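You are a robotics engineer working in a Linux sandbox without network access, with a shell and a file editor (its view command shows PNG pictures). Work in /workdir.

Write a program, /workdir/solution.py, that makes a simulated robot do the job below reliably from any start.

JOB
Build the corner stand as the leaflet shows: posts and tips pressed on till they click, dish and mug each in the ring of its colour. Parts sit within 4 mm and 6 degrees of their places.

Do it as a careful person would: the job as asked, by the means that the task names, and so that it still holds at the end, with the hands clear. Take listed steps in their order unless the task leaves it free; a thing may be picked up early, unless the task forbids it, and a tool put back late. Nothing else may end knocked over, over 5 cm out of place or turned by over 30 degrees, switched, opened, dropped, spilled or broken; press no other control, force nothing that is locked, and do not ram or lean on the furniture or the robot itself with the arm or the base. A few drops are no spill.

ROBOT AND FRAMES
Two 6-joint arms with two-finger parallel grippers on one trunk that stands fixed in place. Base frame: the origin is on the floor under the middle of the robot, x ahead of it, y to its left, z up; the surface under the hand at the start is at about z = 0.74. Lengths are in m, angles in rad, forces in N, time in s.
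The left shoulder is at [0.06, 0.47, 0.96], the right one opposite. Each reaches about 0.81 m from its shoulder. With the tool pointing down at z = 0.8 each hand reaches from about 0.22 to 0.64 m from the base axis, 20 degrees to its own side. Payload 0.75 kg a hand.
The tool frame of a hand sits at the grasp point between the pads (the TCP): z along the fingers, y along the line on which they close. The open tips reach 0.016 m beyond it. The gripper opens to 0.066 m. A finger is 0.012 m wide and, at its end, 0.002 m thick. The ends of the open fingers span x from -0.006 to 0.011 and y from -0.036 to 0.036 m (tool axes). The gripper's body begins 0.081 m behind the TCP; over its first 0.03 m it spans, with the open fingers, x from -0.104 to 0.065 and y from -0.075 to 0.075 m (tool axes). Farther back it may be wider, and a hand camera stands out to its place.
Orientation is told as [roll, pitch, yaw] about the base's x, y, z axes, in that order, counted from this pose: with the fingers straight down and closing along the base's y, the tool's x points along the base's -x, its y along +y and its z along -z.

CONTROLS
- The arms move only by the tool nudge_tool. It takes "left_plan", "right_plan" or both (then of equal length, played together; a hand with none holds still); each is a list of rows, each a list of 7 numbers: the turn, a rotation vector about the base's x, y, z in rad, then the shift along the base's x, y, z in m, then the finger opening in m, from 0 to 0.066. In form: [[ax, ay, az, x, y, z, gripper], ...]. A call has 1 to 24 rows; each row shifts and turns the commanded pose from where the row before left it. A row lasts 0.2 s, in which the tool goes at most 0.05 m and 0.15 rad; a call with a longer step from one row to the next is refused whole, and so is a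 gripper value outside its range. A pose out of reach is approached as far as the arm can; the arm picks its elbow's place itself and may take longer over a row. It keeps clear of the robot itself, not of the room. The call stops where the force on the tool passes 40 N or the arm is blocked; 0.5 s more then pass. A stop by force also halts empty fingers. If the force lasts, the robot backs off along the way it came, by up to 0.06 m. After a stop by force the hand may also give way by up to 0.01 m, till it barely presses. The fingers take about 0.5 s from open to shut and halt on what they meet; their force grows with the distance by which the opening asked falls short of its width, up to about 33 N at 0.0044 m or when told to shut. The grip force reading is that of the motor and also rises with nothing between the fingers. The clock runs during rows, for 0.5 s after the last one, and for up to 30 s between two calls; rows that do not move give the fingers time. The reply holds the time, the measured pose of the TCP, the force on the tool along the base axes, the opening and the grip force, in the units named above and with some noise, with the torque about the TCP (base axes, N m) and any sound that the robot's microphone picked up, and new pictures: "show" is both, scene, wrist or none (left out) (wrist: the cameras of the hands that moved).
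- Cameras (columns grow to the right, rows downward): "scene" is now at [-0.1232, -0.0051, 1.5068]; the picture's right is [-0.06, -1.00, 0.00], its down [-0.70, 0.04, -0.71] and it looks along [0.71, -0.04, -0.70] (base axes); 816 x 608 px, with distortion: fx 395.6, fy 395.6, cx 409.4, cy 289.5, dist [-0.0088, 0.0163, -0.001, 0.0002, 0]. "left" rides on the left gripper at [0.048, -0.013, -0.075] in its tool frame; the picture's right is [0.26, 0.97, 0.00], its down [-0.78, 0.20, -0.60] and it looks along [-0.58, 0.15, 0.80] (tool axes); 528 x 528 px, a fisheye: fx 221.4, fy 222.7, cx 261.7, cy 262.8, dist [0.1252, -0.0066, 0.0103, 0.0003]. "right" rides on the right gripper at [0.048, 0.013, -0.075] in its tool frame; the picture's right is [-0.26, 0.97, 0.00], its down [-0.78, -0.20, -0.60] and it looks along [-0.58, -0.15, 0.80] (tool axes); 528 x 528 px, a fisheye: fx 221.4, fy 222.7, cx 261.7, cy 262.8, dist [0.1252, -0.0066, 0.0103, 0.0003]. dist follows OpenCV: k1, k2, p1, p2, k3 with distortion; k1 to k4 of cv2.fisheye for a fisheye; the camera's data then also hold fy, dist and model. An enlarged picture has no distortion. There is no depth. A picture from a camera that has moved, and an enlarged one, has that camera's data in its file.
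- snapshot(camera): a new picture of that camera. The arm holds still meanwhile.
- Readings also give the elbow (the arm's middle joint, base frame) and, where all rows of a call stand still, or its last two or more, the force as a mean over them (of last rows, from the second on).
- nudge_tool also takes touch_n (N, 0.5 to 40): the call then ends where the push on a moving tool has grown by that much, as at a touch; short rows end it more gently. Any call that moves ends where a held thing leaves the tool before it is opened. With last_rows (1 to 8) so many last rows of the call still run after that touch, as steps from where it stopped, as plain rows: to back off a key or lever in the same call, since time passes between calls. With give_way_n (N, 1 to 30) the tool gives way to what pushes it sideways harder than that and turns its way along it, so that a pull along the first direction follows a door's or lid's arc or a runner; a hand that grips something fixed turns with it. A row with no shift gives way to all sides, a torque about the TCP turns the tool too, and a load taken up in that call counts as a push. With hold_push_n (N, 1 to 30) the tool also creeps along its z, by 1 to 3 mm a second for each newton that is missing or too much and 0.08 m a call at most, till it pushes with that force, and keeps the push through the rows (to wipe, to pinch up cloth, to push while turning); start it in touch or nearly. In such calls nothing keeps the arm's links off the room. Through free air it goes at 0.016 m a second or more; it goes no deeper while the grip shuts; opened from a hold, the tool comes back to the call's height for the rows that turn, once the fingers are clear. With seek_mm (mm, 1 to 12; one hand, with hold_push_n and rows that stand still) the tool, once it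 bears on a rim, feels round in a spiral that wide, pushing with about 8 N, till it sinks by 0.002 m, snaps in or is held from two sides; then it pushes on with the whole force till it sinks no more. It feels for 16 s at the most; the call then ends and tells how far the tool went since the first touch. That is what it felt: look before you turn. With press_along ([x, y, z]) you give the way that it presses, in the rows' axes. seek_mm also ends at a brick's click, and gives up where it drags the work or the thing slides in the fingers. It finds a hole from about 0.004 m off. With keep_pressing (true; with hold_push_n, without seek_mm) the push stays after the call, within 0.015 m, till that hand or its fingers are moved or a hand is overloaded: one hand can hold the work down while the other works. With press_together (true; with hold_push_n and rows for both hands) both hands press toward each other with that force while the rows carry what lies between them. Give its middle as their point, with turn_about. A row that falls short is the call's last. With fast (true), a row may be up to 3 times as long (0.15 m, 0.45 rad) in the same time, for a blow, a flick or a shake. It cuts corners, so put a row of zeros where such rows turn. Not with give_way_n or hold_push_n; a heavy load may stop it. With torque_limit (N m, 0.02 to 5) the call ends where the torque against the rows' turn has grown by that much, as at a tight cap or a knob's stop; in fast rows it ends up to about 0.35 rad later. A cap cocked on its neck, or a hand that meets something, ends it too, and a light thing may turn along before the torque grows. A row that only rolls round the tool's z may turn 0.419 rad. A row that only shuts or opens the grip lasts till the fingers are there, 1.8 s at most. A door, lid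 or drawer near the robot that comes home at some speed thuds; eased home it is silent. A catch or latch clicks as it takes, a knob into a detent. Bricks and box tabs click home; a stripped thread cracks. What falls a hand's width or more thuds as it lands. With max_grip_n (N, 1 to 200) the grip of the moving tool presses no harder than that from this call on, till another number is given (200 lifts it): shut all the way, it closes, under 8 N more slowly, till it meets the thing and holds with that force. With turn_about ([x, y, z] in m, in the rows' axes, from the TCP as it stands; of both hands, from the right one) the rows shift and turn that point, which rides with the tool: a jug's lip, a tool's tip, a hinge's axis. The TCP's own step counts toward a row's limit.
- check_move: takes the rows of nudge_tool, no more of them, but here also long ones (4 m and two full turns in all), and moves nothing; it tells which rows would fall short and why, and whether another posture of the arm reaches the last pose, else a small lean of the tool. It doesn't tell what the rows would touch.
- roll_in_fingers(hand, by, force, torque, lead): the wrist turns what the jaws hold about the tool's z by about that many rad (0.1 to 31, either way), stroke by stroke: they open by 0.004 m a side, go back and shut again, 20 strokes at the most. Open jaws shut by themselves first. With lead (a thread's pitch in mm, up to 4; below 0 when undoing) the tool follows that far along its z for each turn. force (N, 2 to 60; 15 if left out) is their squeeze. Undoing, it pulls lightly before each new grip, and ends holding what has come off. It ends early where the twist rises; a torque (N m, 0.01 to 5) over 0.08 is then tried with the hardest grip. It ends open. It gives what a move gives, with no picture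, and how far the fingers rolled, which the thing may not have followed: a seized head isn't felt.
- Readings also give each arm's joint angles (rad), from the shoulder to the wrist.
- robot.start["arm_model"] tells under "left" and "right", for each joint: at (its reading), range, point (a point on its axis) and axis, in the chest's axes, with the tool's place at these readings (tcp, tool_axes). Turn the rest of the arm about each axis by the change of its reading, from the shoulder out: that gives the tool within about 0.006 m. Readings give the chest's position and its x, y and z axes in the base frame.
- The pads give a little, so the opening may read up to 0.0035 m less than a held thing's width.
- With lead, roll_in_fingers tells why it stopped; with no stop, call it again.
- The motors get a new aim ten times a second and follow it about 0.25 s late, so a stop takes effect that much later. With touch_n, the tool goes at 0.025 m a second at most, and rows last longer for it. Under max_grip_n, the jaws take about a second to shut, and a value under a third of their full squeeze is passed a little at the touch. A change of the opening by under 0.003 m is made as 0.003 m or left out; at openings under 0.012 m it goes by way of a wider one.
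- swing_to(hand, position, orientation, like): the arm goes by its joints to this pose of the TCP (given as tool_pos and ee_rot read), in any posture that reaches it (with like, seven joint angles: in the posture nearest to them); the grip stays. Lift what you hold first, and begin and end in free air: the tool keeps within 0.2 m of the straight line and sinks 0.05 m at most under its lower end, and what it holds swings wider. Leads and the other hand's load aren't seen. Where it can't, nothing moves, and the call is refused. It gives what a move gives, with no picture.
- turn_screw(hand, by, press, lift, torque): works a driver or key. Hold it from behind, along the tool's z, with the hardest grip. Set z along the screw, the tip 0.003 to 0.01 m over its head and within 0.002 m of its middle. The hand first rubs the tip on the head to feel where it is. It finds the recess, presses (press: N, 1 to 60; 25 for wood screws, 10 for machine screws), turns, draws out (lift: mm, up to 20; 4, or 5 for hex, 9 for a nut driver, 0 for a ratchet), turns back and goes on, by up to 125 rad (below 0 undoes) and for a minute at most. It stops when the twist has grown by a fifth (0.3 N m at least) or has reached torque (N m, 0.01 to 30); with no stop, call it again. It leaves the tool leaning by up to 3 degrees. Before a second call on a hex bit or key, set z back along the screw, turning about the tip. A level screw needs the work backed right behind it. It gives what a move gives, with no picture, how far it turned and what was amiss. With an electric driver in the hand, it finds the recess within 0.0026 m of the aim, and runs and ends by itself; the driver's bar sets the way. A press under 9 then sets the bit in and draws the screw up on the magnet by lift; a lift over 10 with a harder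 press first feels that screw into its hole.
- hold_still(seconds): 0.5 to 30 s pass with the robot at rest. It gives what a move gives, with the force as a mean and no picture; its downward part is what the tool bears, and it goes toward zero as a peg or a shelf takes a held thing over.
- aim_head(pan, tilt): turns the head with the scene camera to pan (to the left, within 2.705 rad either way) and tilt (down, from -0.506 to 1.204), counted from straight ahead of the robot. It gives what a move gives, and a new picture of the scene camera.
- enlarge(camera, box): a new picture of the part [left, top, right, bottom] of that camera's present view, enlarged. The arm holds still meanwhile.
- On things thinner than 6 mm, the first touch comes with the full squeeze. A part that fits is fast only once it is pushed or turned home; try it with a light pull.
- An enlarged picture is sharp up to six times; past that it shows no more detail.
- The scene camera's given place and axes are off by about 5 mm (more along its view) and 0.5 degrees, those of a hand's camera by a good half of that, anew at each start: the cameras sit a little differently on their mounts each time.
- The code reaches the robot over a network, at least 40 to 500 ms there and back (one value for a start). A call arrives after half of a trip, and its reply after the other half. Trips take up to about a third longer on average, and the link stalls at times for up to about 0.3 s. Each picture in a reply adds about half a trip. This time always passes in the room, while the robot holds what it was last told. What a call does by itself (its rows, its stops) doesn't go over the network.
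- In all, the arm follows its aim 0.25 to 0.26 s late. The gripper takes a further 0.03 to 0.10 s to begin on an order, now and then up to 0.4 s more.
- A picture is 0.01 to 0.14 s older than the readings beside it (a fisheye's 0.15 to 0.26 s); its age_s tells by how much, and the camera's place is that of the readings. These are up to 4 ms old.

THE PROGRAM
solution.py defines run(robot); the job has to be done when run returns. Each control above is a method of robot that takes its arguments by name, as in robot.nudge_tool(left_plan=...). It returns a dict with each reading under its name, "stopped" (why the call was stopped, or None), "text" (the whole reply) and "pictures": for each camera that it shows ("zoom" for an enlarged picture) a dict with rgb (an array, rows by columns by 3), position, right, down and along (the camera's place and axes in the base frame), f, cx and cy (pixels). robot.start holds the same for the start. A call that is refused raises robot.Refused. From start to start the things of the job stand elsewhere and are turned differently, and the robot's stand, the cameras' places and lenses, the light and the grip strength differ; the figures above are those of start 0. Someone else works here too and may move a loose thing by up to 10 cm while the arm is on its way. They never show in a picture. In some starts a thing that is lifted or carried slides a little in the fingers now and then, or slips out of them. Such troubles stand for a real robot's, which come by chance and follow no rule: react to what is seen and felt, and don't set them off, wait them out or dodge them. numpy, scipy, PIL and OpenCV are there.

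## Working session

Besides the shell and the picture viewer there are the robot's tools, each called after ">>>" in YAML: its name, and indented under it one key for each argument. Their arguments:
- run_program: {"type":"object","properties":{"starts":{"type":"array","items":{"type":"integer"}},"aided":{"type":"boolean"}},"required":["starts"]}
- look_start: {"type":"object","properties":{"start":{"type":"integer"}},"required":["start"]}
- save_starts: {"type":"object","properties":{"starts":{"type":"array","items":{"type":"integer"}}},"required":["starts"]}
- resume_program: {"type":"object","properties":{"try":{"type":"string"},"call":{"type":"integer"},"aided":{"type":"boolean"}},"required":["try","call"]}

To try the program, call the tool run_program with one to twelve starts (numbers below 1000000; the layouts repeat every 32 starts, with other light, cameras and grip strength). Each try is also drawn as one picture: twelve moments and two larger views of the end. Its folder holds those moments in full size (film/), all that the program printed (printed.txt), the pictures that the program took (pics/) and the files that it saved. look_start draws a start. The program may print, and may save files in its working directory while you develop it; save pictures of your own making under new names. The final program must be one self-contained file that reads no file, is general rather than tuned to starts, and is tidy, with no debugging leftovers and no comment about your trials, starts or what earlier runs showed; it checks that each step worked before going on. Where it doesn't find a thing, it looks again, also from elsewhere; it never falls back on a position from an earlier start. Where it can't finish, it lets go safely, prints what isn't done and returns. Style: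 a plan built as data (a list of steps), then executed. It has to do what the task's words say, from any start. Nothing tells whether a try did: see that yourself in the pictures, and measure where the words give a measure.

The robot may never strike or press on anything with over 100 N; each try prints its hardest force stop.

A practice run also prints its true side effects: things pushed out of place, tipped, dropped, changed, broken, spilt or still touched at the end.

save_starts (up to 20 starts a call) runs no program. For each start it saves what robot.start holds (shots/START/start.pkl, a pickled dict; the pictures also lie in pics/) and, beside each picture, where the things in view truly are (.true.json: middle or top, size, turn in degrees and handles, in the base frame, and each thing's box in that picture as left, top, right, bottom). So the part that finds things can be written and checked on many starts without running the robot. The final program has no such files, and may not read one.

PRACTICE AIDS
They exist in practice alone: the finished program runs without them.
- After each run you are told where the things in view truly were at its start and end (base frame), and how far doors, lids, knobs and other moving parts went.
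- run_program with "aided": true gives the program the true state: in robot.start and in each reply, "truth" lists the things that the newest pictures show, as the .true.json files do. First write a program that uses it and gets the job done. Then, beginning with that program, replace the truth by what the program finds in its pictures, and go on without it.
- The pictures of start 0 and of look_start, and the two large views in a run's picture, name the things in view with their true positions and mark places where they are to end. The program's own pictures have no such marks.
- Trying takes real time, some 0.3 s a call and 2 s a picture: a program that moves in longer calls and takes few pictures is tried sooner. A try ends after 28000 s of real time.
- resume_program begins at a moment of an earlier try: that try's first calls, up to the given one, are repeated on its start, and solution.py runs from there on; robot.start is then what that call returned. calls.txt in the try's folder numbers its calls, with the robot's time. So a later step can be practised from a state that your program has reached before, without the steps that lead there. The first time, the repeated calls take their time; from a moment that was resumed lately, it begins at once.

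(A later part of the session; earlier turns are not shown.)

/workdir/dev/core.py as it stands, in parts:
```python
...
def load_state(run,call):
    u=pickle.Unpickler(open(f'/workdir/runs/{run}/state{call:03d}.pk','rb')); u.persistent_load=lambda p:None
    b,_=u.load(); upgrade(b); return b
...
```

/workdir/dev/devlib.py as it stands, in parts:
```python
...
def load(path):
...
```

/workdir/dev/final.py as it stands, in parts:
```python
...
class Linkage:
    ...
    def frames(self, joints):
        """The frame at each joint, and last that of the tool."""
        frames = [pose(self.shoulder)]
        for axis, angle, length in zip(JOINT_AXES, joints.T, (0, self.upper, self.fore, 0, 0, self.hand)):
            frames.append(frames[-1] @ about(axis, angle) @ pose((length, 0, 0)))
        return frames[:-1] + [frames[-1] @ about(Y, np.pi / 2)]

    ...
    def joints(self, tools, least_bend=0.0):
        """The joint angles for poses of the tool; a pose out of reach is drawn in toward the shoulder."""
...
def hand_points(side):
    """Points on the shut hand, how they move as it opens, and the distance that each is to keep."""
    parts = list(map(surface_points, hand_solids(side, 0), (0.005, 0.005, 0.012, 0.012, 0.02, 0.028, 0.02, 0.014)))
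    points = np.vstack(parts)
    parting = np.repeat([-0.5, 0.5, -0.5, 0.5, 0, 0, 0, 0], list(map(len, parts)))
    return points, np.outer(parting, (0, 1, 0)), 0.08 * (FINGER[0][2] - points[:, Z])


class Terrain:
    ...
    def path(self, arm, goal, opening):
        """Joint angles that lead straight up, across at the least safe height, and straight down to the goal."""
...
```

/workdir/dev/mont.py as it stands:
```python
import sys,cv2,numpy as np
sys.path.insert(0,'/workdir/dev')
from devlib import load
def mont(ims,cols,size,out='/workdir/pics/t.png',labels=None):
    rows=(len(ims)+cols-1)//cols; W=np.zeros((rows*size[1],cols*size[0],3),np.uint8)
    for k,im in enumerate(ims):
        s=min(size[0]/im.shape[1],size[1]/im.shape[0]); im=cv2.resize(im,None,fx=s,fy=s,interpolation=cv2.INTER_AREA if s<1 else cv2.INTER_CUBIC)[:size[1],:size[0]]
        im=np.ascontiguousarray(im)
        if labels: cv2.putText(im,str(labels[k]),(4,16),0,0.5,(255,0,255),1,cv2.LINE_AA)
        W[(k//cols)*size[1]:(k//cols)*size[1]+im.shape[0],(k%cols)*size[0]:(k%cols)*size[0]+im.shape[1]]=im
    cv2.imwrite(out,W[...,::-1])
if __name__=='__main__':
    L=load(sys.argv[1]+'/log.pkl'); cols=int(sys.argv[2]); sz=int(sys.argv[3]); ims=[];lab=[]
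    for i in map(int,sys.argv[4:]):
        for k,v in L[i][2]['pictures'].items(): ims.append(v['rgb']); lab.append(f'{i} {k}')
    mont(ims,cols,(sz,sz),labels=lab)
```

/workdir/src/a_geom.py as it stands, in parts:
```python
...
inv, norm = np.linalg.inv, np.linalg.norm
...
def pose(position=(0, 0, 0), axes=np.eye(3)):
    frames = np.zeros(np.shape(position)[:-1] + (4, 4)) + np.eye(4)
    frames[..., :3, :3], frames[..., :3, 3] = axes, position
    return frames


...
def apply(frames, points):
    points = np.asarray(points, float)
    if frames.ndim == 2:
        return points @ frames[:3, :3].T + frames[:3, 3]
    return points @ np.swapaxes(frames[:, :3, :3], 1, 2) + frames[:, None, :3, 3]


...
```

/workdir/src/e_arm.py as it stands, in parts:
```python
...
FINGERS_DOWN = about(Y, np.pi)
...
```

```bash
cd /workdir; python3 - <<'E'
import sys; sys.path.insert(0,'/workdir/dev')
from core import *
L=load('runs/032_start31/log.pkl')
b=load_state('032_start31',577)
arm=b.arms[1]
for i in (579,580,583,599,614,625,636,637,641,645,646,647):
    n,kw,r=L[i]
    if 'right_tool_pos' not in r: print(i,n); continue
    j=np.array(r['right_joint angles']); 
    axes=Rotation.from_euler("xyz", r['right_ee_rot']).as_matrix(); T=pose(r['right_tool_pos'],axes)@FINGERS_DOWN
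    q=arm.linkage.joints(T); F=arm.linkage.frames(q)
    print(i,n,len(kw.get('right_plan',[])),'tool',np.array(r['right_tool_pos']),'q',q.round(2),'wrist',F[3][:3,3].round(3),'r %.3f'%norm(F[3][:2,3]),'D405',apply(T,(-0.115,0,-0.147)).round(3), 'r %.3f'%norm(apply(T,(-0.115,0,-0.147))[:2]),[ (k,r[k]) for k in r if 'reach' in k])
print(L[583][2]['text'])
E
grep -l "out of reach" runs/0[23]*/dev.log
```

```text
579 nudge_tool 23 tool [ 0.2978 -0.202   0.8437] q [ 1.19 -1.06  1.9  -0.81  0.98 -0.94] wrist [ 0.191 -0.147  1.003] r 0.240 D405 [ 0.137 -0.121  0.891] r 0.182 []
580 nudge_tool 1 tool [ 0.2977 -0.2022  0.8435] q [ 1.19 -1.06  1.9  -0.81  0.98 -0.94] wrist [ 0.191 -0.147  1.003] r 0.240 D405 [ 0.137 -0.121  0.891] r 0.182 []
583 nudge_tool 6 tool [ 0.2938 -0.2026  0.8232] q [ 1.2  -1.02  1.93 -0.84  0.93 -0.88] wrist [ 0.187 -0.149  0.983] r 0.239 D405 [ 0.132 -0.123  0.872] r 0.181 [('right hand out of reach, approached as far as the arm can', "row 2 (row 2: the arm would meet the robot's body; short by 0.01 m and 0.0 rad)")]
599 nudge_tool 6 tool [ 0.2873 -0.202   0.8237] q [ 1.22 -1.02  1.94 -0.86  0.93 -0.85] wrist [ 0.177 -0.15   0.982] r 0.232 D405 [ 0.124 -0.125  0.87 ] r 0.176 [('right hand out of reach, approached as far as the arm can', "row 1 (row 1: the arm would meet the robot's body; short by 0.005 m and 0.0 rad)")]
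614 nudge_tool 6 tool [ 0.2858 -0.1988  0.825 ] q [ 1.23 -1.02  1.94 -0.86  0.93 -0.85] wrist [ 0.174 -0.148  0.983] r 0.229 D405 [ 0.121 -0.124  0.871] r 0.173 [('right hand out of reach, approached as far as the arm can', "row 1 (row 1: the arm would meet the robot's body; short by 0.005 m and 0.017 rad)")]
625 nudge_tool 24 tool [ 0.2832 -0.1853  0.8425] q [ 1.3  -1.    1.9  -0.94  1.05 -0.75] wrist [ 0.153 -0.13   0.984] r 0.201 D405 [ 0.115 -0.109  0.865] r 0.158 [('right hand out of reach, approached as far as the arm can', "row 23 (row 23: the arm would meet the robot's body; short by 0.006 m and 0.0 rad)")]
636 nudge_tool 24 tool [ 0.2724 -0.1822  0.8688] q [ 1.38 -1.14  2.09 -1.22  0.96  2.69] wrist [ 0.118 -0.174  0.995] r 0.210 D405 [ 0.225 -0.217  1.046] r 0.313 []
637 nudge_tool 1 tool [ 0.2725 -0.1819  0.865 ] q [ 1.38 -1.13  2.09 -1.23  0.96  2.7 ] wrist [ 0.118 -0.173  0.991] r 0.209 D405 [ 0.225 -0.216  1.042] r 0.312 []
641 nudge_tool 8 tool [ 0.2978 -0.1948  0.7881] q [ 1.17 -0.94  1.95 -0.92  0.77  2.33] wrist [ 0.194 -0.156  0.954] r 0.249 D405 [ 0.308 -0.207  0.974] r 0.371 []
645 nudge_tool 4 tool [ 0.294  -0.2066  0.7746] q [ 1.19 -0.89  1.95 -0.96  0.81  2.4 ] wrist [ 0.186 -0.156  0.935] r 0.243 D405 [ 0.299 -0.207  0.961] r 0.363 []
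646 nudge_tool 4 tool [ 0.2948 -0.2083  0.7626] q [ 1.19 -0.85  1.95 -1.    0.8   2.45] wrist [ 0.185 -0.157  0.921] r 0.242 D405 [ 0.297 -0.207  0.949] r 0.362 []
647 nudge_tool 3 tool [ 0.2922 -0.206   0.7626] q [ 1.2  -0.85  1.95 -1.01  0.81  2.46] wrist [ 0.181 -0.156  0.921] r 0.239 D405 [ 0.294 -0.205  0.949] r 0.358 []
time: 1025.2
left_tool_pos: [0.2981, 0.5498, 1.0525]
left_ee_rot: [0.093, -0.344, 0.197]
left_ft_force: [-0.2, 0.6, 0.1]
left_torque: [-0.03, 0.01, -0.01]
left_finger_gap: 0.0
left_gripper_force: 23.6
left_joint angles: [-0.269, -0.59, 0.0, 2.168, -0.073, 1.215, -0.044]
left_elbow: [-0.0532, 0.439, 1.2421]
right_tool_pos: [0.2938, -0.2026, 0.8232]
right_ee_rot: [0.009, 0.644, 2.693]
right_ft_force: [-0.8, 0.7, 1.0]
right_torque: [-0.05, -0.01, -0.1]
right_finger_gap: 0.0399
right_gripper_force: 0.2
right_joint angles: [1.196, 0.36, 0.0, 2.122, -0.845, 0.929, -0.881]
right_elbow: [0.1188, -0.32, 1.2199]
right hand out of reach, approached as far as the arm can: row 2 (row 2: the arm would meet the robot's body; short by 0.01 m and 0.0 rad)
right joints allow a turn about the tool's z of: [3.84, -2.094]
chest position: [-0.0001, 0.0, 0.9599]
chest axes: [[1.0, 0.0, 0.0], [0.0, 1.0, 0.0], [0.0, 0.0, 1.0]]
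head pan, tilt: [0.08, 0.829]
runs/024_start31/dev.log
runs/029_start31/dev.log
runs/032_start31/dev.log
runs/033_start19/dev.log
runs/033_start25/dev.log
runs/034_start30/dev.log
```

```bash
cd /workdir; cat > dev/t30.py <<'E'
import sys; sys.path.insert(0,'/workdir/dev')
from core import *
b=load_state('032_start31',577)
def entries(path):
    with open(path,'rb') as f:
        while True:
            try: yield pickle.load(f)
            except EOFError: return
rows=[]
for d in sorted(glob.glob('runs/02[4-9]*')+glob.glob('runs/03*')):
    if not os.path.exists(d+'/log.pkl'): continue
    for i,(n,kw,r) in enumerate(entries(d+'/log.pkl')):
        if n!='nudge_tool': continue
        h='left' if 'left_plan' in kw else 'right'; arm=b.arms[h=='right']
        T=pose(r[h+'_tool_pos'],Rotation.from_euler("xyz", r[h+'_ee_rot']).as_matrix())@FINGERS_DOWN
        P=apply(T,hand_points(arm.side)[0]); k=norm(P[:,:2],axis=1).argmin(); w=T[:3,3]-0.2*T[:3,2]
        why=[r[k_] for k_ in r if 'reach' in k_]
        rows.append((norm(P[k,:2]),d,i,h,P[k].round(3),w.round(3),round(norm(w[:2]),3),why))
rows.sort(key=lambda r:r[0])
for r in rows:
    if r[-1]: print('%.3f'%r[0],*r[1:])
print('ok:')
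seen=set()
for r in rows[:400]:
    if not r[-1] and (r[1],r[2]//30) not in seen: seen.add((r[1],r[2]//30)); print('%.3f'%r[0],*r[1:])
E
python3 dev/t30.py | cut -c1-220 | head -60
```

```text
0.110 runs/033_start25 246 left [ 0.108 -0.021  0.874] [ 0.189 -0.05   0.97 ] 0.196 ["row 1 (row 1: the arm would meet the robot's body; short by 0.006 m and 0.0 rad)"]
0.114 runs/029_start31 663 left [0.111 0.026 0.979] [0.17  0.027 0.98 ] 0.172 ["row 1 (row 1: the arm would meet the robot's body; short by 0.017 m and 0.017 rad)"]
0.122 runs/029_start31 619 right [0.119 0.025 0.982] [0.178 0.038 0.98 ] 0.182 ["row 2 (row 2: the arm would meet the robot's body; short by 0.009 m and 0.0 rad)"]
0.141 runs/033_start19 245 left [ 0.125 -0.066  0.871] [ 0.209 -0.053  0.968] 0.216 ["row 2 (row 2: the arm would meet the robot's body; short by 0.003 m and 0.0 rad)"]
0.148 runs/032_start31 625 right [ 0.127 -0.077  0.982] [ 0.153 -0.13   0.984] 0.201 ["row 23 (row 23: the arm would meet the robot's body; short by 0.006 m and 0.0 rad)"]
0.166 runs/032_start31 614 right [ 0.131 -0.102  0.871] [ 0.174 -0.148  0.983] 0.229 ["row 1 (row 1: the arm would meet the robot's body; short by 0.005 m and 0.017 rad)"]
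0.169 runs/032_start31 599 right [ 0.134 -0.104  0.87 ] [ 0.177 -0.15   0.982] 0.232 ["row 1 (row 1: the arm would meet the robot's body; short by 0.005 m and 0.0 rad)"]
0.175 runs/032_start31 583 right [ 0.143 -0.102  0.872] [ 0.186 -0.149  0.983] 0.239 ["row 2 (row 2: the arm would meet the robot's body; short by 0.01 m and 0.0 rad)"]
0.368 runs/024_start31 461 left [0.195 0.312 0.953] [0.229 0.448 1.02 ] 0.503 ["row 4 (row 4: the arm would meet the robot's body; short by 0.007 m and 0.0 rad)"]
0.425 runs/024_start31 435 left [0.231 0.356 0.914] [0.235 0.458 1.015] 0.515 ["row 4 (row 4: the arm would meet the robot's body; short by 0.007 m and 0.017 rad)"]
0.433 runs/024_start31 422 left [0.213 0.377 0.852] [0.223 0.507 1.023] 0.554 ["row 1 (row 1: the arm would meet the robot's body; short by 0.006 m and 0.017 rad)"]
0.445 runs/034_start30 5 left [0.423 0.138 1.126] [0.562 0.205 1.145] 0.598 ['row 15 (row 15: joint 5 at its end (1 is at the shoulder); short by 0.003 m and 0.07 rad)']
ok:
0.106 runs/026_start8 539 right [0.102 0.03  0.937] [0.159 0.045 0.943] 0.166 []
0.106 runs/026_start8 540 right [0.102 0.03  0.937] [0.159 0.045 0.943] 0.166 []
0.109 runs/033_start25 239 left [ 0.103 -0.037  0.941] [ 0.188 -0.059  1.035] 0.197 []
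0.110 runs/033_start25 247 left [ 0.108 -0.021  0.874] [ 0.189 -0.05   0.97 ] 0.196 []
0.114 runs/029_start31 664 left [0.111 0.027 0.979] [0.17  0.027 0.98 ] 0.172 []
0.114 runs/029_start31 659 left [0.111 0.026 0.98 ] [0.171 0.027 0.981] 0.173 []
0.119 runs/029_start31 616 right [0.116 0.025 0.998] [0.174 0.038 0.997] 0.178 []
0.128 runs/032_start30 978 left [ 0.128 -0.005  0.884] [ 0.196 -0.03   0.99 ] 0.198 []
0.129 runs/032_start30 1037 left [ 0.129 -0.013  0.886] [ 0.201 -0.005  0.992] 0.202 []
0.131 runs/032_start30 1149 left [0.131 0.002 0.881] [ 0.198 -0.025  0.988] 0.2 []
0.141 runs/033_start19 242 left [ 0.125 -0.066  0.878] [ 0.209 -0.051  0.975] 0.215 []
0.142 runs/032_start23 55 left [ 0.134 -0.046  0.964] [ 0.194 -0.039  0.965] 0.198 []
0.144 runs/033_start19 239 left [ 0.123 -0.073  0.934] [ 0.207 -0.058  1.031] 0.215 []
0.144 runs/032_start23 63 left [ 0.138 -0.042  0.93 ] [ 0.197 -0.035  0.931] 0.2 []
0.148 runs/032_start30 1093 left [ 0.147 -0.009  0.992] [ 0.195 -0.045  0.987] 0.2 []
0.148 runs/032_start31 627 right [ 0.127 -0.077  0.981] [ 0.153 -0.131  0.984] 0.201 []
0.150 runs/032_start31 637 right [ 0.084 -0.124  0.994] [ 0.118 -0.173  0.991] 0.209 []
0.155 runs/029_start16 565 right [0.152 0.033 0.947] [0.206 0.058 0.953] 0.214 []
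0.160 runs/033_start19 146 left [ 0.15  -0.053  0.977] [ 0.209 -0.055  0.967] 0.216 []
0.160 runs/029_start19 493 left [ 0.154 -0.045  0.964] [ 0.213 -0.051  0.954] 0.219 []
0.163 runs/032_start31 458 left [ 0.153 -0.057  1.023] [ 0.211 -0.068  1.019] 0.222 []
0.164 runs/029_start16 570 right [0.16  0.034 0.91 ] [0.215 0.058 0.913] 0.223 []
0.166 runs/029_start31 486 left [ 0.158 -0.052  1.022] [ 0.216 -0.064  1.017] 0.226 []
0.169 runs/032_start31 595 right [ 0.135 -0.103  0.879] [ 0.178 -0.15   0.991] 0.232 []
0.170 runs/032_start22 560 right [0.166 0.034 1.107] [0.224 0.029 1.124] 0.225 []
0.174 runs/025_start3 618 right [0.17  0.037 0.973] [0.229 0.034 0.981] 0.231 []
0.174 runs/032_start30 669 left [ 0.173 -0.022  1.163] [ 0.221 -0.057  1.167] 0.228 []
0.175 runs/026_start12 534 left [ 0.17  -0.045  1.017] [ 0.225 -0.065  1.007] 0.234 []
0.180 runs/026_start12 541 left [ 0.174 -0.048  0.957] [ 0.23  -0.066  0.948] 0.239 []
0.183 runs/032_start2 159 left [ 0.182 -0.012  0.942] [ 0.236 -0.027  0.963] 0.238 []
0.183 runs/033_start6 251 left [ 0.17  -0.067  0.811] [ 0.217 -0.101  0.927] 0.239 []
0.191 runs/032_start9 55 left [ 0.189 -0.031  0.998] [ 0.248 -0.036  0.989] 0.251 []
0.193 runs/024_start30 361 right [0.185 0.055 0.974] [0.244 0.057 0.965] 0.251 []
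0.193 runs/025_start3 502 left [ 0.192 -0.024  0.942] [0.254 0.018 1.037] 0.255 []
0.193 runs/024_start30 359 right [0.185 0.055 0.985] [0.244 0.058 0.975] 0.251 []
0.193 runs/032_start9 66 left [ 0.191 -0.029  0.956] [ 0.25  -0.034  0.946] 0.252 []
0.193 runs/032_start2 653 left [ 0.193 -0.013  1.054] [ 0.247 -0.027  1.075] 0.249 []
0.195 runs/032_start13 574 right [0.19  0.042 0.944] [0.247 0.06  0.947] 0.254 []
0.195 runs/032_start22 615 left [ 0.194 -0.024  1.064] [ 0.247 -0.019  1.09 ] 0.248 []
0.195 runs/032_start2 660 left [ 0.195 -0.011  1.054] [ 0.25  -0.023  1.074] 0.251 []
0.196 runs/025_start7 505 left [ 0.196 -0.01   1.006] [ 0.254 -0.021  0.997] 0.255 []
0.196 runs/025_start3 513 left [ 0.194 -0.031  0.866] [0.253 0.014 0.962] 0.254 []
0.197 runs/032_start13 411 left [ 0.185 -0.068  0.963] [ 0.245 -0.064  0.97 ] 0.253 []
0.200 runs/025_start3 65 left [ 0.2   -0.007  1.013] [ 0.258 -0.012  1.   ] 0.258 []
0.200 runs/025_start4 640 left [0.197 0.033 1.041] [0.255 0.043 1.027] 0.258 []
0.201 runs/029_start4 476 left [0.197 0.042 1.042] [0.254 0.049 1.028] 0.259 []
0.201 runs/032_start23 630 left [ 0.198 -0.033  1.074] [ 0.252 -0.021  1.099] 0.252 []
```

```bash
cd /workdir; for d in runs/034_*; do echo "== $d"; grep -E "OFFSET|T (1.5|8|free)|seen|heard|trouble|PRINT" $d/dev.log | sed -E 's/^ *[0-9]+ +[0-9]+ +//; s/ +/ /g; s/shelf [0-9.]+ //; s/est \[[^]]*\]//; s/toolx.*//' | tr '\n' '|' | sed 's/OFFSET/\nO/g' | cut -c1-330; echo; done
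```

```text
== runs/034_start30
T 8 true [ 0.4 -0.3 6. ] 3 0  F [ 0.3 -0.7 11.2]|seen [-0.1 0.1 6.6 -1.4 1.5]| b,rec.start=u.load(); upgrade(b); S['base']=cfg['resume'][-1]; cfg['rec']=rec; cfg['now']=robot.start; b.troubles=(Trouble,rec.Refused); (core.experiment(b,cfg) if cfg.get('experiment') else b.build())|
```

```bash
cd /workdir; for d in runs/033_*; do echo "== $d"; grep -E "OFFSET|T (1.5|8|free)|seen|heard|trouble|PRINT" $d/dev.log | sed -E 's/^ *[0-9]+ +[0-9]+ +//; s/ +/ /g; s/shelf [0-9.]+ [0-9]+//; s/est \[[^]]*\]//; s/toolx.*//; s/ F \[[^]]* ([^ ]+) *\]/ F\1/; s/true //' | tr '\n' '|' | sed 's/OFFSET/\nO/g' | cut -c1-260; echo; done; tail -30 runs/034_start30/dev.log | cut -c1-200
```

```text
== runs/033_start19

O [0.7 2.7 0. ] lean 0.50 |T 1.5 [3. 3. 8.] 4   F7.2|seen [ 1.9 3.4 8.6 1.9 -0.1]|T 8 [2. 3. 8.] 4   F10.8|seen [ 1.5 3.2 8.4 1.8 -0.1]|
O [-1.7 -1.1 0. ] lean 0.60 |T 1.5 [-1. -1. 6.] 5   F4.7|seen [-0.1 -0.2 6.4 3.2 -2.7]|T 8 [0. 0. 4.] 1   F10.2|seen [ 0.1 -0.1 4.4 0. -0.7]|trouble the left camera does not show the things near it where expected|trouble the left camera does not show the thing
O [ 1.3 -0.2 0. ] lean 0.64 |T 1.5 [-1. 1. 4.] 0   F4.9|seen [ 0. -0. 4.7 -0.5 -0. ]|T 8 [-1. 1. 4.] 0   F9.6|seen [ 0. -0.1 3.1 -0. -0.3]|T free [ 0.1 -1. 3. ] 0  est F-2.|
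O [-2.4 1.4 0. ] lean 0.41 |T 1.5 [-1.1 1.4 7. ] 5   F2.9|seen [ 0.3 0.5 6.6 -3.6 -3. ]|T 8 [-0.1 0.4 4. ] 1   F8.2|seen [ 0.2 0.5 4.3 -0.8 -0.7]|trouble the left camera does not show the things near it where expected|trouble the left camera does not show the 
O [ 0.6 -1.9 0. ] lean 0.32 |T 1.5 [0.9 1.2 5. ] 1   F6.|seen [ 0.2 0.3 4.5 -0.6 0.1]|T 8 [-0.1 0.2 2. ] 1   F8.5|seen [ 0.3 0.4 1.9 -0.1 0.3]|trouble the left camera does not show the things near it where expected|trouble the left camera does not show the thi
O [0.6 1.2 0. ] lean 0.32 |T 1.5 [-0.1 1.2 4. ] 1   F1.9|seen [-0.2 -0.2 3.5 -0.6 -0.3]|heard snap|T 8 [-0.1 0.1 0. ] 0   F10.1|seen [ 0.3 0. -0.3 -1. -0.7]|T free [0.9 0.4 0. ] 0  est F-2.4|PRINT Trouble: the left arm stopped: left hand out of reach, approach
O [-2. -1.9 0. ] lean 0.11 |T 1.5 [-0.5 -0.7 6. ] 5   F6.1|seen [-0. 0.1 6.5 0.9 -4.3]|T 8 [-0.5 -0.7 5. ] 1   F11.7|seen [ 0. 0.1 5.3 0.5 -0. ]|trouble the left camera does not show the mug shelf where expected|
O [2. 0. 0.] lean 0.07 |T 1.5 [0.4 0.6 6. ] 3   F5.4|seen [ 0.2 0.1 6.1 -0.2 -2.1]|T 8 [1.4 0.6 6. ] 1   F9.6|seen [ 0.1 0.1 6.2 0.1 -0.1]|trouble the left camera does not show the mug shelf where expected|
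O [-1. 0.9 0. ] lean 0.06 |T 1.5 [2.2 0.1 6. ] 10   F3.8|seen [-0. 0.3 6.8 0.9 10.2]|T 8 [1.2 0.1 5. ] 7   F7.6|seen [0.8 0.6 4.4 0.6 7.3]|T free [2.3 0.9 5. ] 7  est F-2.7|PRINT The stand is built.|

== runs/033_start25

O [0.7 2.7 0. ] lean 0.20 |T 1.5 [1.1 3. 9. ] 1   F6.7|seen [1.1 3.4 8.4 0.2 0.2]|T 8 [1.1 3. 8. ] 4   F14.2|seen [1. 3.7 7.9 3.7 1.4]|
O [-1.7 -1.1 0. ] lean 0.24 |T 1.5 [-0.9 -1. 7. ] 1   F2.9|seen [-0.8 -1.5 5.9 -0.2 -0.6]|T 8 [-1.9 0. 4. ] 10   F11.3|seen [ 0.1 -0.3 4.1 2.2 -8.4]|
O [ 1.3 -0.2 0. ] lean 0.17 |T 1.5 [0.2 1. 6. ] 1   F1.|seen [ 0.5 0.3 5.3 -0.2 -0.3]|T 8 [0.2 0. 5. ] 2   F10.5|seen [0.6 0.5 3.3 0.4 3.5]|T free [0.2 0. 5. ] 2  est F-3.3|
O [-2.4 1.4 0. ] lean 0.51 |T 1.5 [-2.1 1.3 8. ] 5   F0.7|seen [-2.8 1.7 8.5 0.3 4.7]|T 8 [-3.1 1.3 6. ] 4   F7.4|seen [-2.2 1.2 6.5 -0.6 -3.4]|
O [ 0.6 -1.9 0. ] lean 0.50 |T 1.5 [ 0.9 -1.7 7. ] 1   F5.5|seen [ 0.8 -2.2 7.3 0.5 -0.4]|T 8 [-0.1 -0.7 5. ] 10   F13.3|seen [ 0.5 0.1 5.1 8.3 -4.2]|trouble the left camera does not show the things near it where expected|trouble the left camera does not show 
O [0.6 1.2 0. ] lean 0.67 |T 1.5 [-0.1 0.3 6. ] 2   F1.9|seen [0.1 0.1 5.7 0.2 1.2]|T 8 [0.9 0.3 5. ] 1   F10.5|seen [ 0.3 0.4 5.1 0.2 -0.8]|T free [0.9 0.3 5. ] 1  est F-2.9|PRINT Trouble: the left arm stopped: left hand out of reach, approached as far as the
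O [-2. -1.9 0. ] lean 0.40 |T 1.5 [-2.5 -6.6 9. ] 15   F5.3|seen [-4. -4.8 8.7 5. 3.5]|T 8 [-2.5 -7.6 8. ] 16   F12.7|seen [-4.2 -4.3 8.6 12.7 6.1]|
O [2. 0. 0.] lean 0.76 |T 1.5 [0.5 0.4 6. ] 1   F4.4|seen [ 0.4 0.1 6.3 -0.6 -0. ]|T 8 [0.5 0.4 4. ] 1   F8.5|seen [ 0.3 -0.1 4.4 -0.2 0.1]|trouble the left camera does not show the things near it where expected|trouble the left camera does not show the things
O [-1. 0.9 0. ] lean 0.75 |T 1.5 [ 1.5 -0.6 5. ] 2   F4.|seen [ 0.1 -0.1 5.3 0.1 -0.2]|T 8 [ 0.5 -0.6 4. ] 2   F9.|seen [-0. -0. 4.3 -0.5 -0. ]|T free [0.5 0.3 4. ] 1  est F-2.6|PRINT The stand is built.|

== runs/033_start3

O [0.7 2.7 0. ] lean 0.31 |T 1.5 [1. 2.1 7. ] 1   F4.4|seen [ 1.7 2.8 5.8 0.4 -0.1]|T 8 [1. 1.1 6. ] 6   F10.5|seen [ 0.2 0.4 5.7 -4.9 3.1]|
O [-1.7 -1.1 0. ] lean 0.38 |T 1.5 [-1. -1.9 7. ] 1   F4.1|seen [-1.1 -0.9 5.8 0.2 0.3]|T 8 [-1. 0.1 5. ] 7   F8.8|seen [ 0.5 0.5 4.2 2. -5.8]|trouble the left camera does not show the mug shelf where expected|
O [ 1.3 -0.2 0. ] lean 0.29 |T 1.5 [ 1. -0.9 7. ] 5   F3.2|seen [1.3 0.5 6.8 0.6 0.6]|T 8 [ 1. -0.9 6. ] 7   F12.4|seen [ 0.2 0.4 5.2 -0.1 6.7]|T free [ 1. -0.9 6. ] 7  est F-2.5|
O [-2.4 1.4 0. ] lean 0.60 |T 1.5 [-2.7 1.5 8. ] 1   F0.7|seen [-2.3 2.1 8.4 0.4 -0.8]|T 8 [-2.8 2.5 8. ] 1   F9.8|seen [-3.3 2.3 8.3 -0.3 0.4]|
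O [ 0.6 -1.9 0. ] lean 0.59 |T 1.5 [ 0.3 -3.5 8. ] 1   F5.5|seen [ 0.1 -3.3 8.1 -0.3 -0.3]|T 8 [-0.7 -1.5 5. ] 9   F11.8|seen [-0. 0.2 5. 7.3 -1.7]|trouble the left camera does not show the things near it where expected|trouble the left camera does not show th
O [0.6 1.2 0. ] lean 0.72 |T 1.5 [-0.6 0.5 7. ] 2   F0.6|seen [-0.8 -0.3 7.6 0.9 -0.2]|T 8 [-0.6 0.5 5. ] 1   F10.4|seen [-0.4 -0.2 5.8 -0.8 -0.3]|T free [0.4 0.5 5. ] 1  est F-2.|
O [-2. -1.9 0. ] lean 0.19 |T 1.5 [-0.7 -2.1 7. ] 1   F5.3|seen [-1.4 -1.9 7.3 0.2 -0.1]|T 8 [-1.7 -1.1 4. ] 13   F10.6|seen [-0.7 -1.1 5.3 2.5 -8.1]|trouble the left camera does not show the mug shelf where expected|trouble the left camera does not show the m
O [2. 0. 0.] lean 0.33 |T 1.5 [ 0.4 -0.1 5. ] 6   F1.4|seen [-1.1 -1.3 7. 3.8 -2.9]|T 8 [ 0.4 -0.1 5. ] 1   F8.6|seen [-1. -1.1 6.5 0.7 0.4]|trouble the left camera does not show the mug shelf where expected|trouble the left camera does not show the mug shelf 
O [-1. 0.9 0. ] lean 0.37 |T 1.5 [ 0.4 -0.1 5. ] 1   F5.1|seen [-0.8 -0.8 6.8 0.3 -0.1]|T 8 [-0.6 -0.1 5. ] 1   F8.5|seen [-0.7 -0.8 6.2 -0. -0.3]|T free [ 0.4 -0.1 5. ] 1  est F-2.4|PRINT The stand is built.|

== runs/033_start6

O [0.7 2.7 0. ] lean 0.32 |T 1.5 [-0. 2. 6.] 1   F4.1|seen [ 1.3 1.2 5.9 -0.8 -0.5]|T 8 [-0. 2. 6.] 6   F10.|seen [ 0.9 0.8 5.9 -0.9 0.3]|
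O [-1.7 -1.1 0. ] lean 0.27 |T 1.5 [-0. 0. 7.] 2   F1.9|seen [1.1 0.6 7.1 1.3 1.7]|T 8 [-0. 0. 5.] 4   F8.2|seen [ 0.5 0.3 5.8 -1.7 -1.2]|
O [ 1.3 -0.2 0. ] lean 0.30 |T 1.5 [-1. -0. 6.] 6   F6.8|seen [ 0.9 0.7 5.5 0.2 -4.2]|T 8 [0. 1. 5.] 3   F10.4|seen [ 0.9 0.4 4.8 -1.1 -0.7]|T free [0. 1. 5.] 3  est F-2.7|
O [-2.4 1.4 0. ] lean 0.51 |T 1.5 [-1.1 1.5 7. ] 6   F3.9|seen [ 0.4 0.3 6.8 -5.5 0.7]|T 8 [-0.1 0.5 5. ] 1   F12.3|seen [ 0.2 0.2 4.9 -0.1 0. ]|trouble the left camera does not show the things near it where expected|trouble the left camera does not show the t
O [ 0.6 -1.9 0. ] lean 0.41 |T 1.5 [-0.1 0.4 5. ] 0   F4.1|seen [ 0.2 0.1 5.5 -0.3 -0.3]|T 8 [-0.1 0.4 5. ] 1   F10.6|seen [ 0.2 0.2 5.2 0.1 -0.3]|trouble the left camera does not show the things near it where expected|
O [0.6 1.2 0. ] lean 0.41 |T 1.5 [-0.1 1.5 9. ] 0   F0.3|seen [-0.6 -0.3 10.3 -0.5 -1.1]|T 8 [-0.1 0.5 6. ] 2   F9.3|seen [0.2 0.2 5.8 0.4 1.1]|T free [-0.1 0.5 6. ] 2  est F-3.|
O [-2. -1.9 0. ] lean 0.73 |T 1.5 [-0.5 -0.9 6. ] 7   F5.8|seen [-0.1 0.5 6.1 5.9 -3.6]|T 8 [0.5 0.1 4. ] 5   F12.9|seen [-0.8 -0. 4.1 -0.1 -0.4]|trouble the left camera does not show the things near it where expected|trouble the left camera does not show the 
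O [2. 0. 0.] lean 0.85 |T 1.5 [-0.5 0.1 5. ] 6   F6.|seen [-0.6 -0.2 4.6 -0.1 -1.8]|T 8 [-0.5 -0.9 4. ] 6   F11.6|seen [-0.8 -0.6 4.2 -0.4 -1.2]|trouble the left camera does not show the things near it where expected|trouble the left camera does not show the t
O [-1. 0.9 0. ] lean 0.89 |T 1.5 [-0.5 0.1 5. ] 5   F3.8|seen [-0.5 -0.1 5.2 0.5 -0.9]|T 8 [-0.5 0.1 5. ] 6   F11.|seen [-0.5 -0.2 4.6 0.7 -1.1]|T free [-0.5 0.1 5. ] 6  est F-1.6|PRINT The stand is built.|

668    0 resumed ['032_start30', 668, 703]
703    0 state0 [-0.  -0.2  6.5 -0.2 -0.2] [ 0.0007  0.0284  0.0039  0.019   0.0166 -0.0066]
704    2   T 8 true [ 0.4 -0.3  6. ] 3 shelf 0.96 0 est [-0.  -0.2  6.5 -0.2 -0.2] F [ 0.3 -0.7 11.2]
707   11   look#1 q [0.86 0.72] hand [ 0.3  0.2  0.  -0.   0.1  0.1]  inhand [-0.3 -0.1  0.3  0.3 -1.6 -0.3] err [ 1.  -0.3  0.6] tilt 3
707   11    seen [-0.1  0.1  6.6 -1.4  1.5]
708   26 Traceback (most recent call last):
  File "/workdir/dev/runner.py", line 70, in run
    b,rec.start=u.load(); upgrade(b); S['base']=cfg['resume'][-1]; cfg['rec']=rec; cfg['now']=robot.start; b.troubles=(Trouble,rec.Refused); (core.experiment(b,cfg) if cfg.get('experiment') else b.bui
                                                                                                                                              ~~~~~~~~~~~~~~~^^^^^^^
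  File "<string>", line 30, in experiment
  File "src/e_arm.py", line 224, in press
  File "src/e_arm.py", line 156, in play
core.Trouble: the left arm stopped: left hand out of reach, approached as far as the arm can

708   26 end
```

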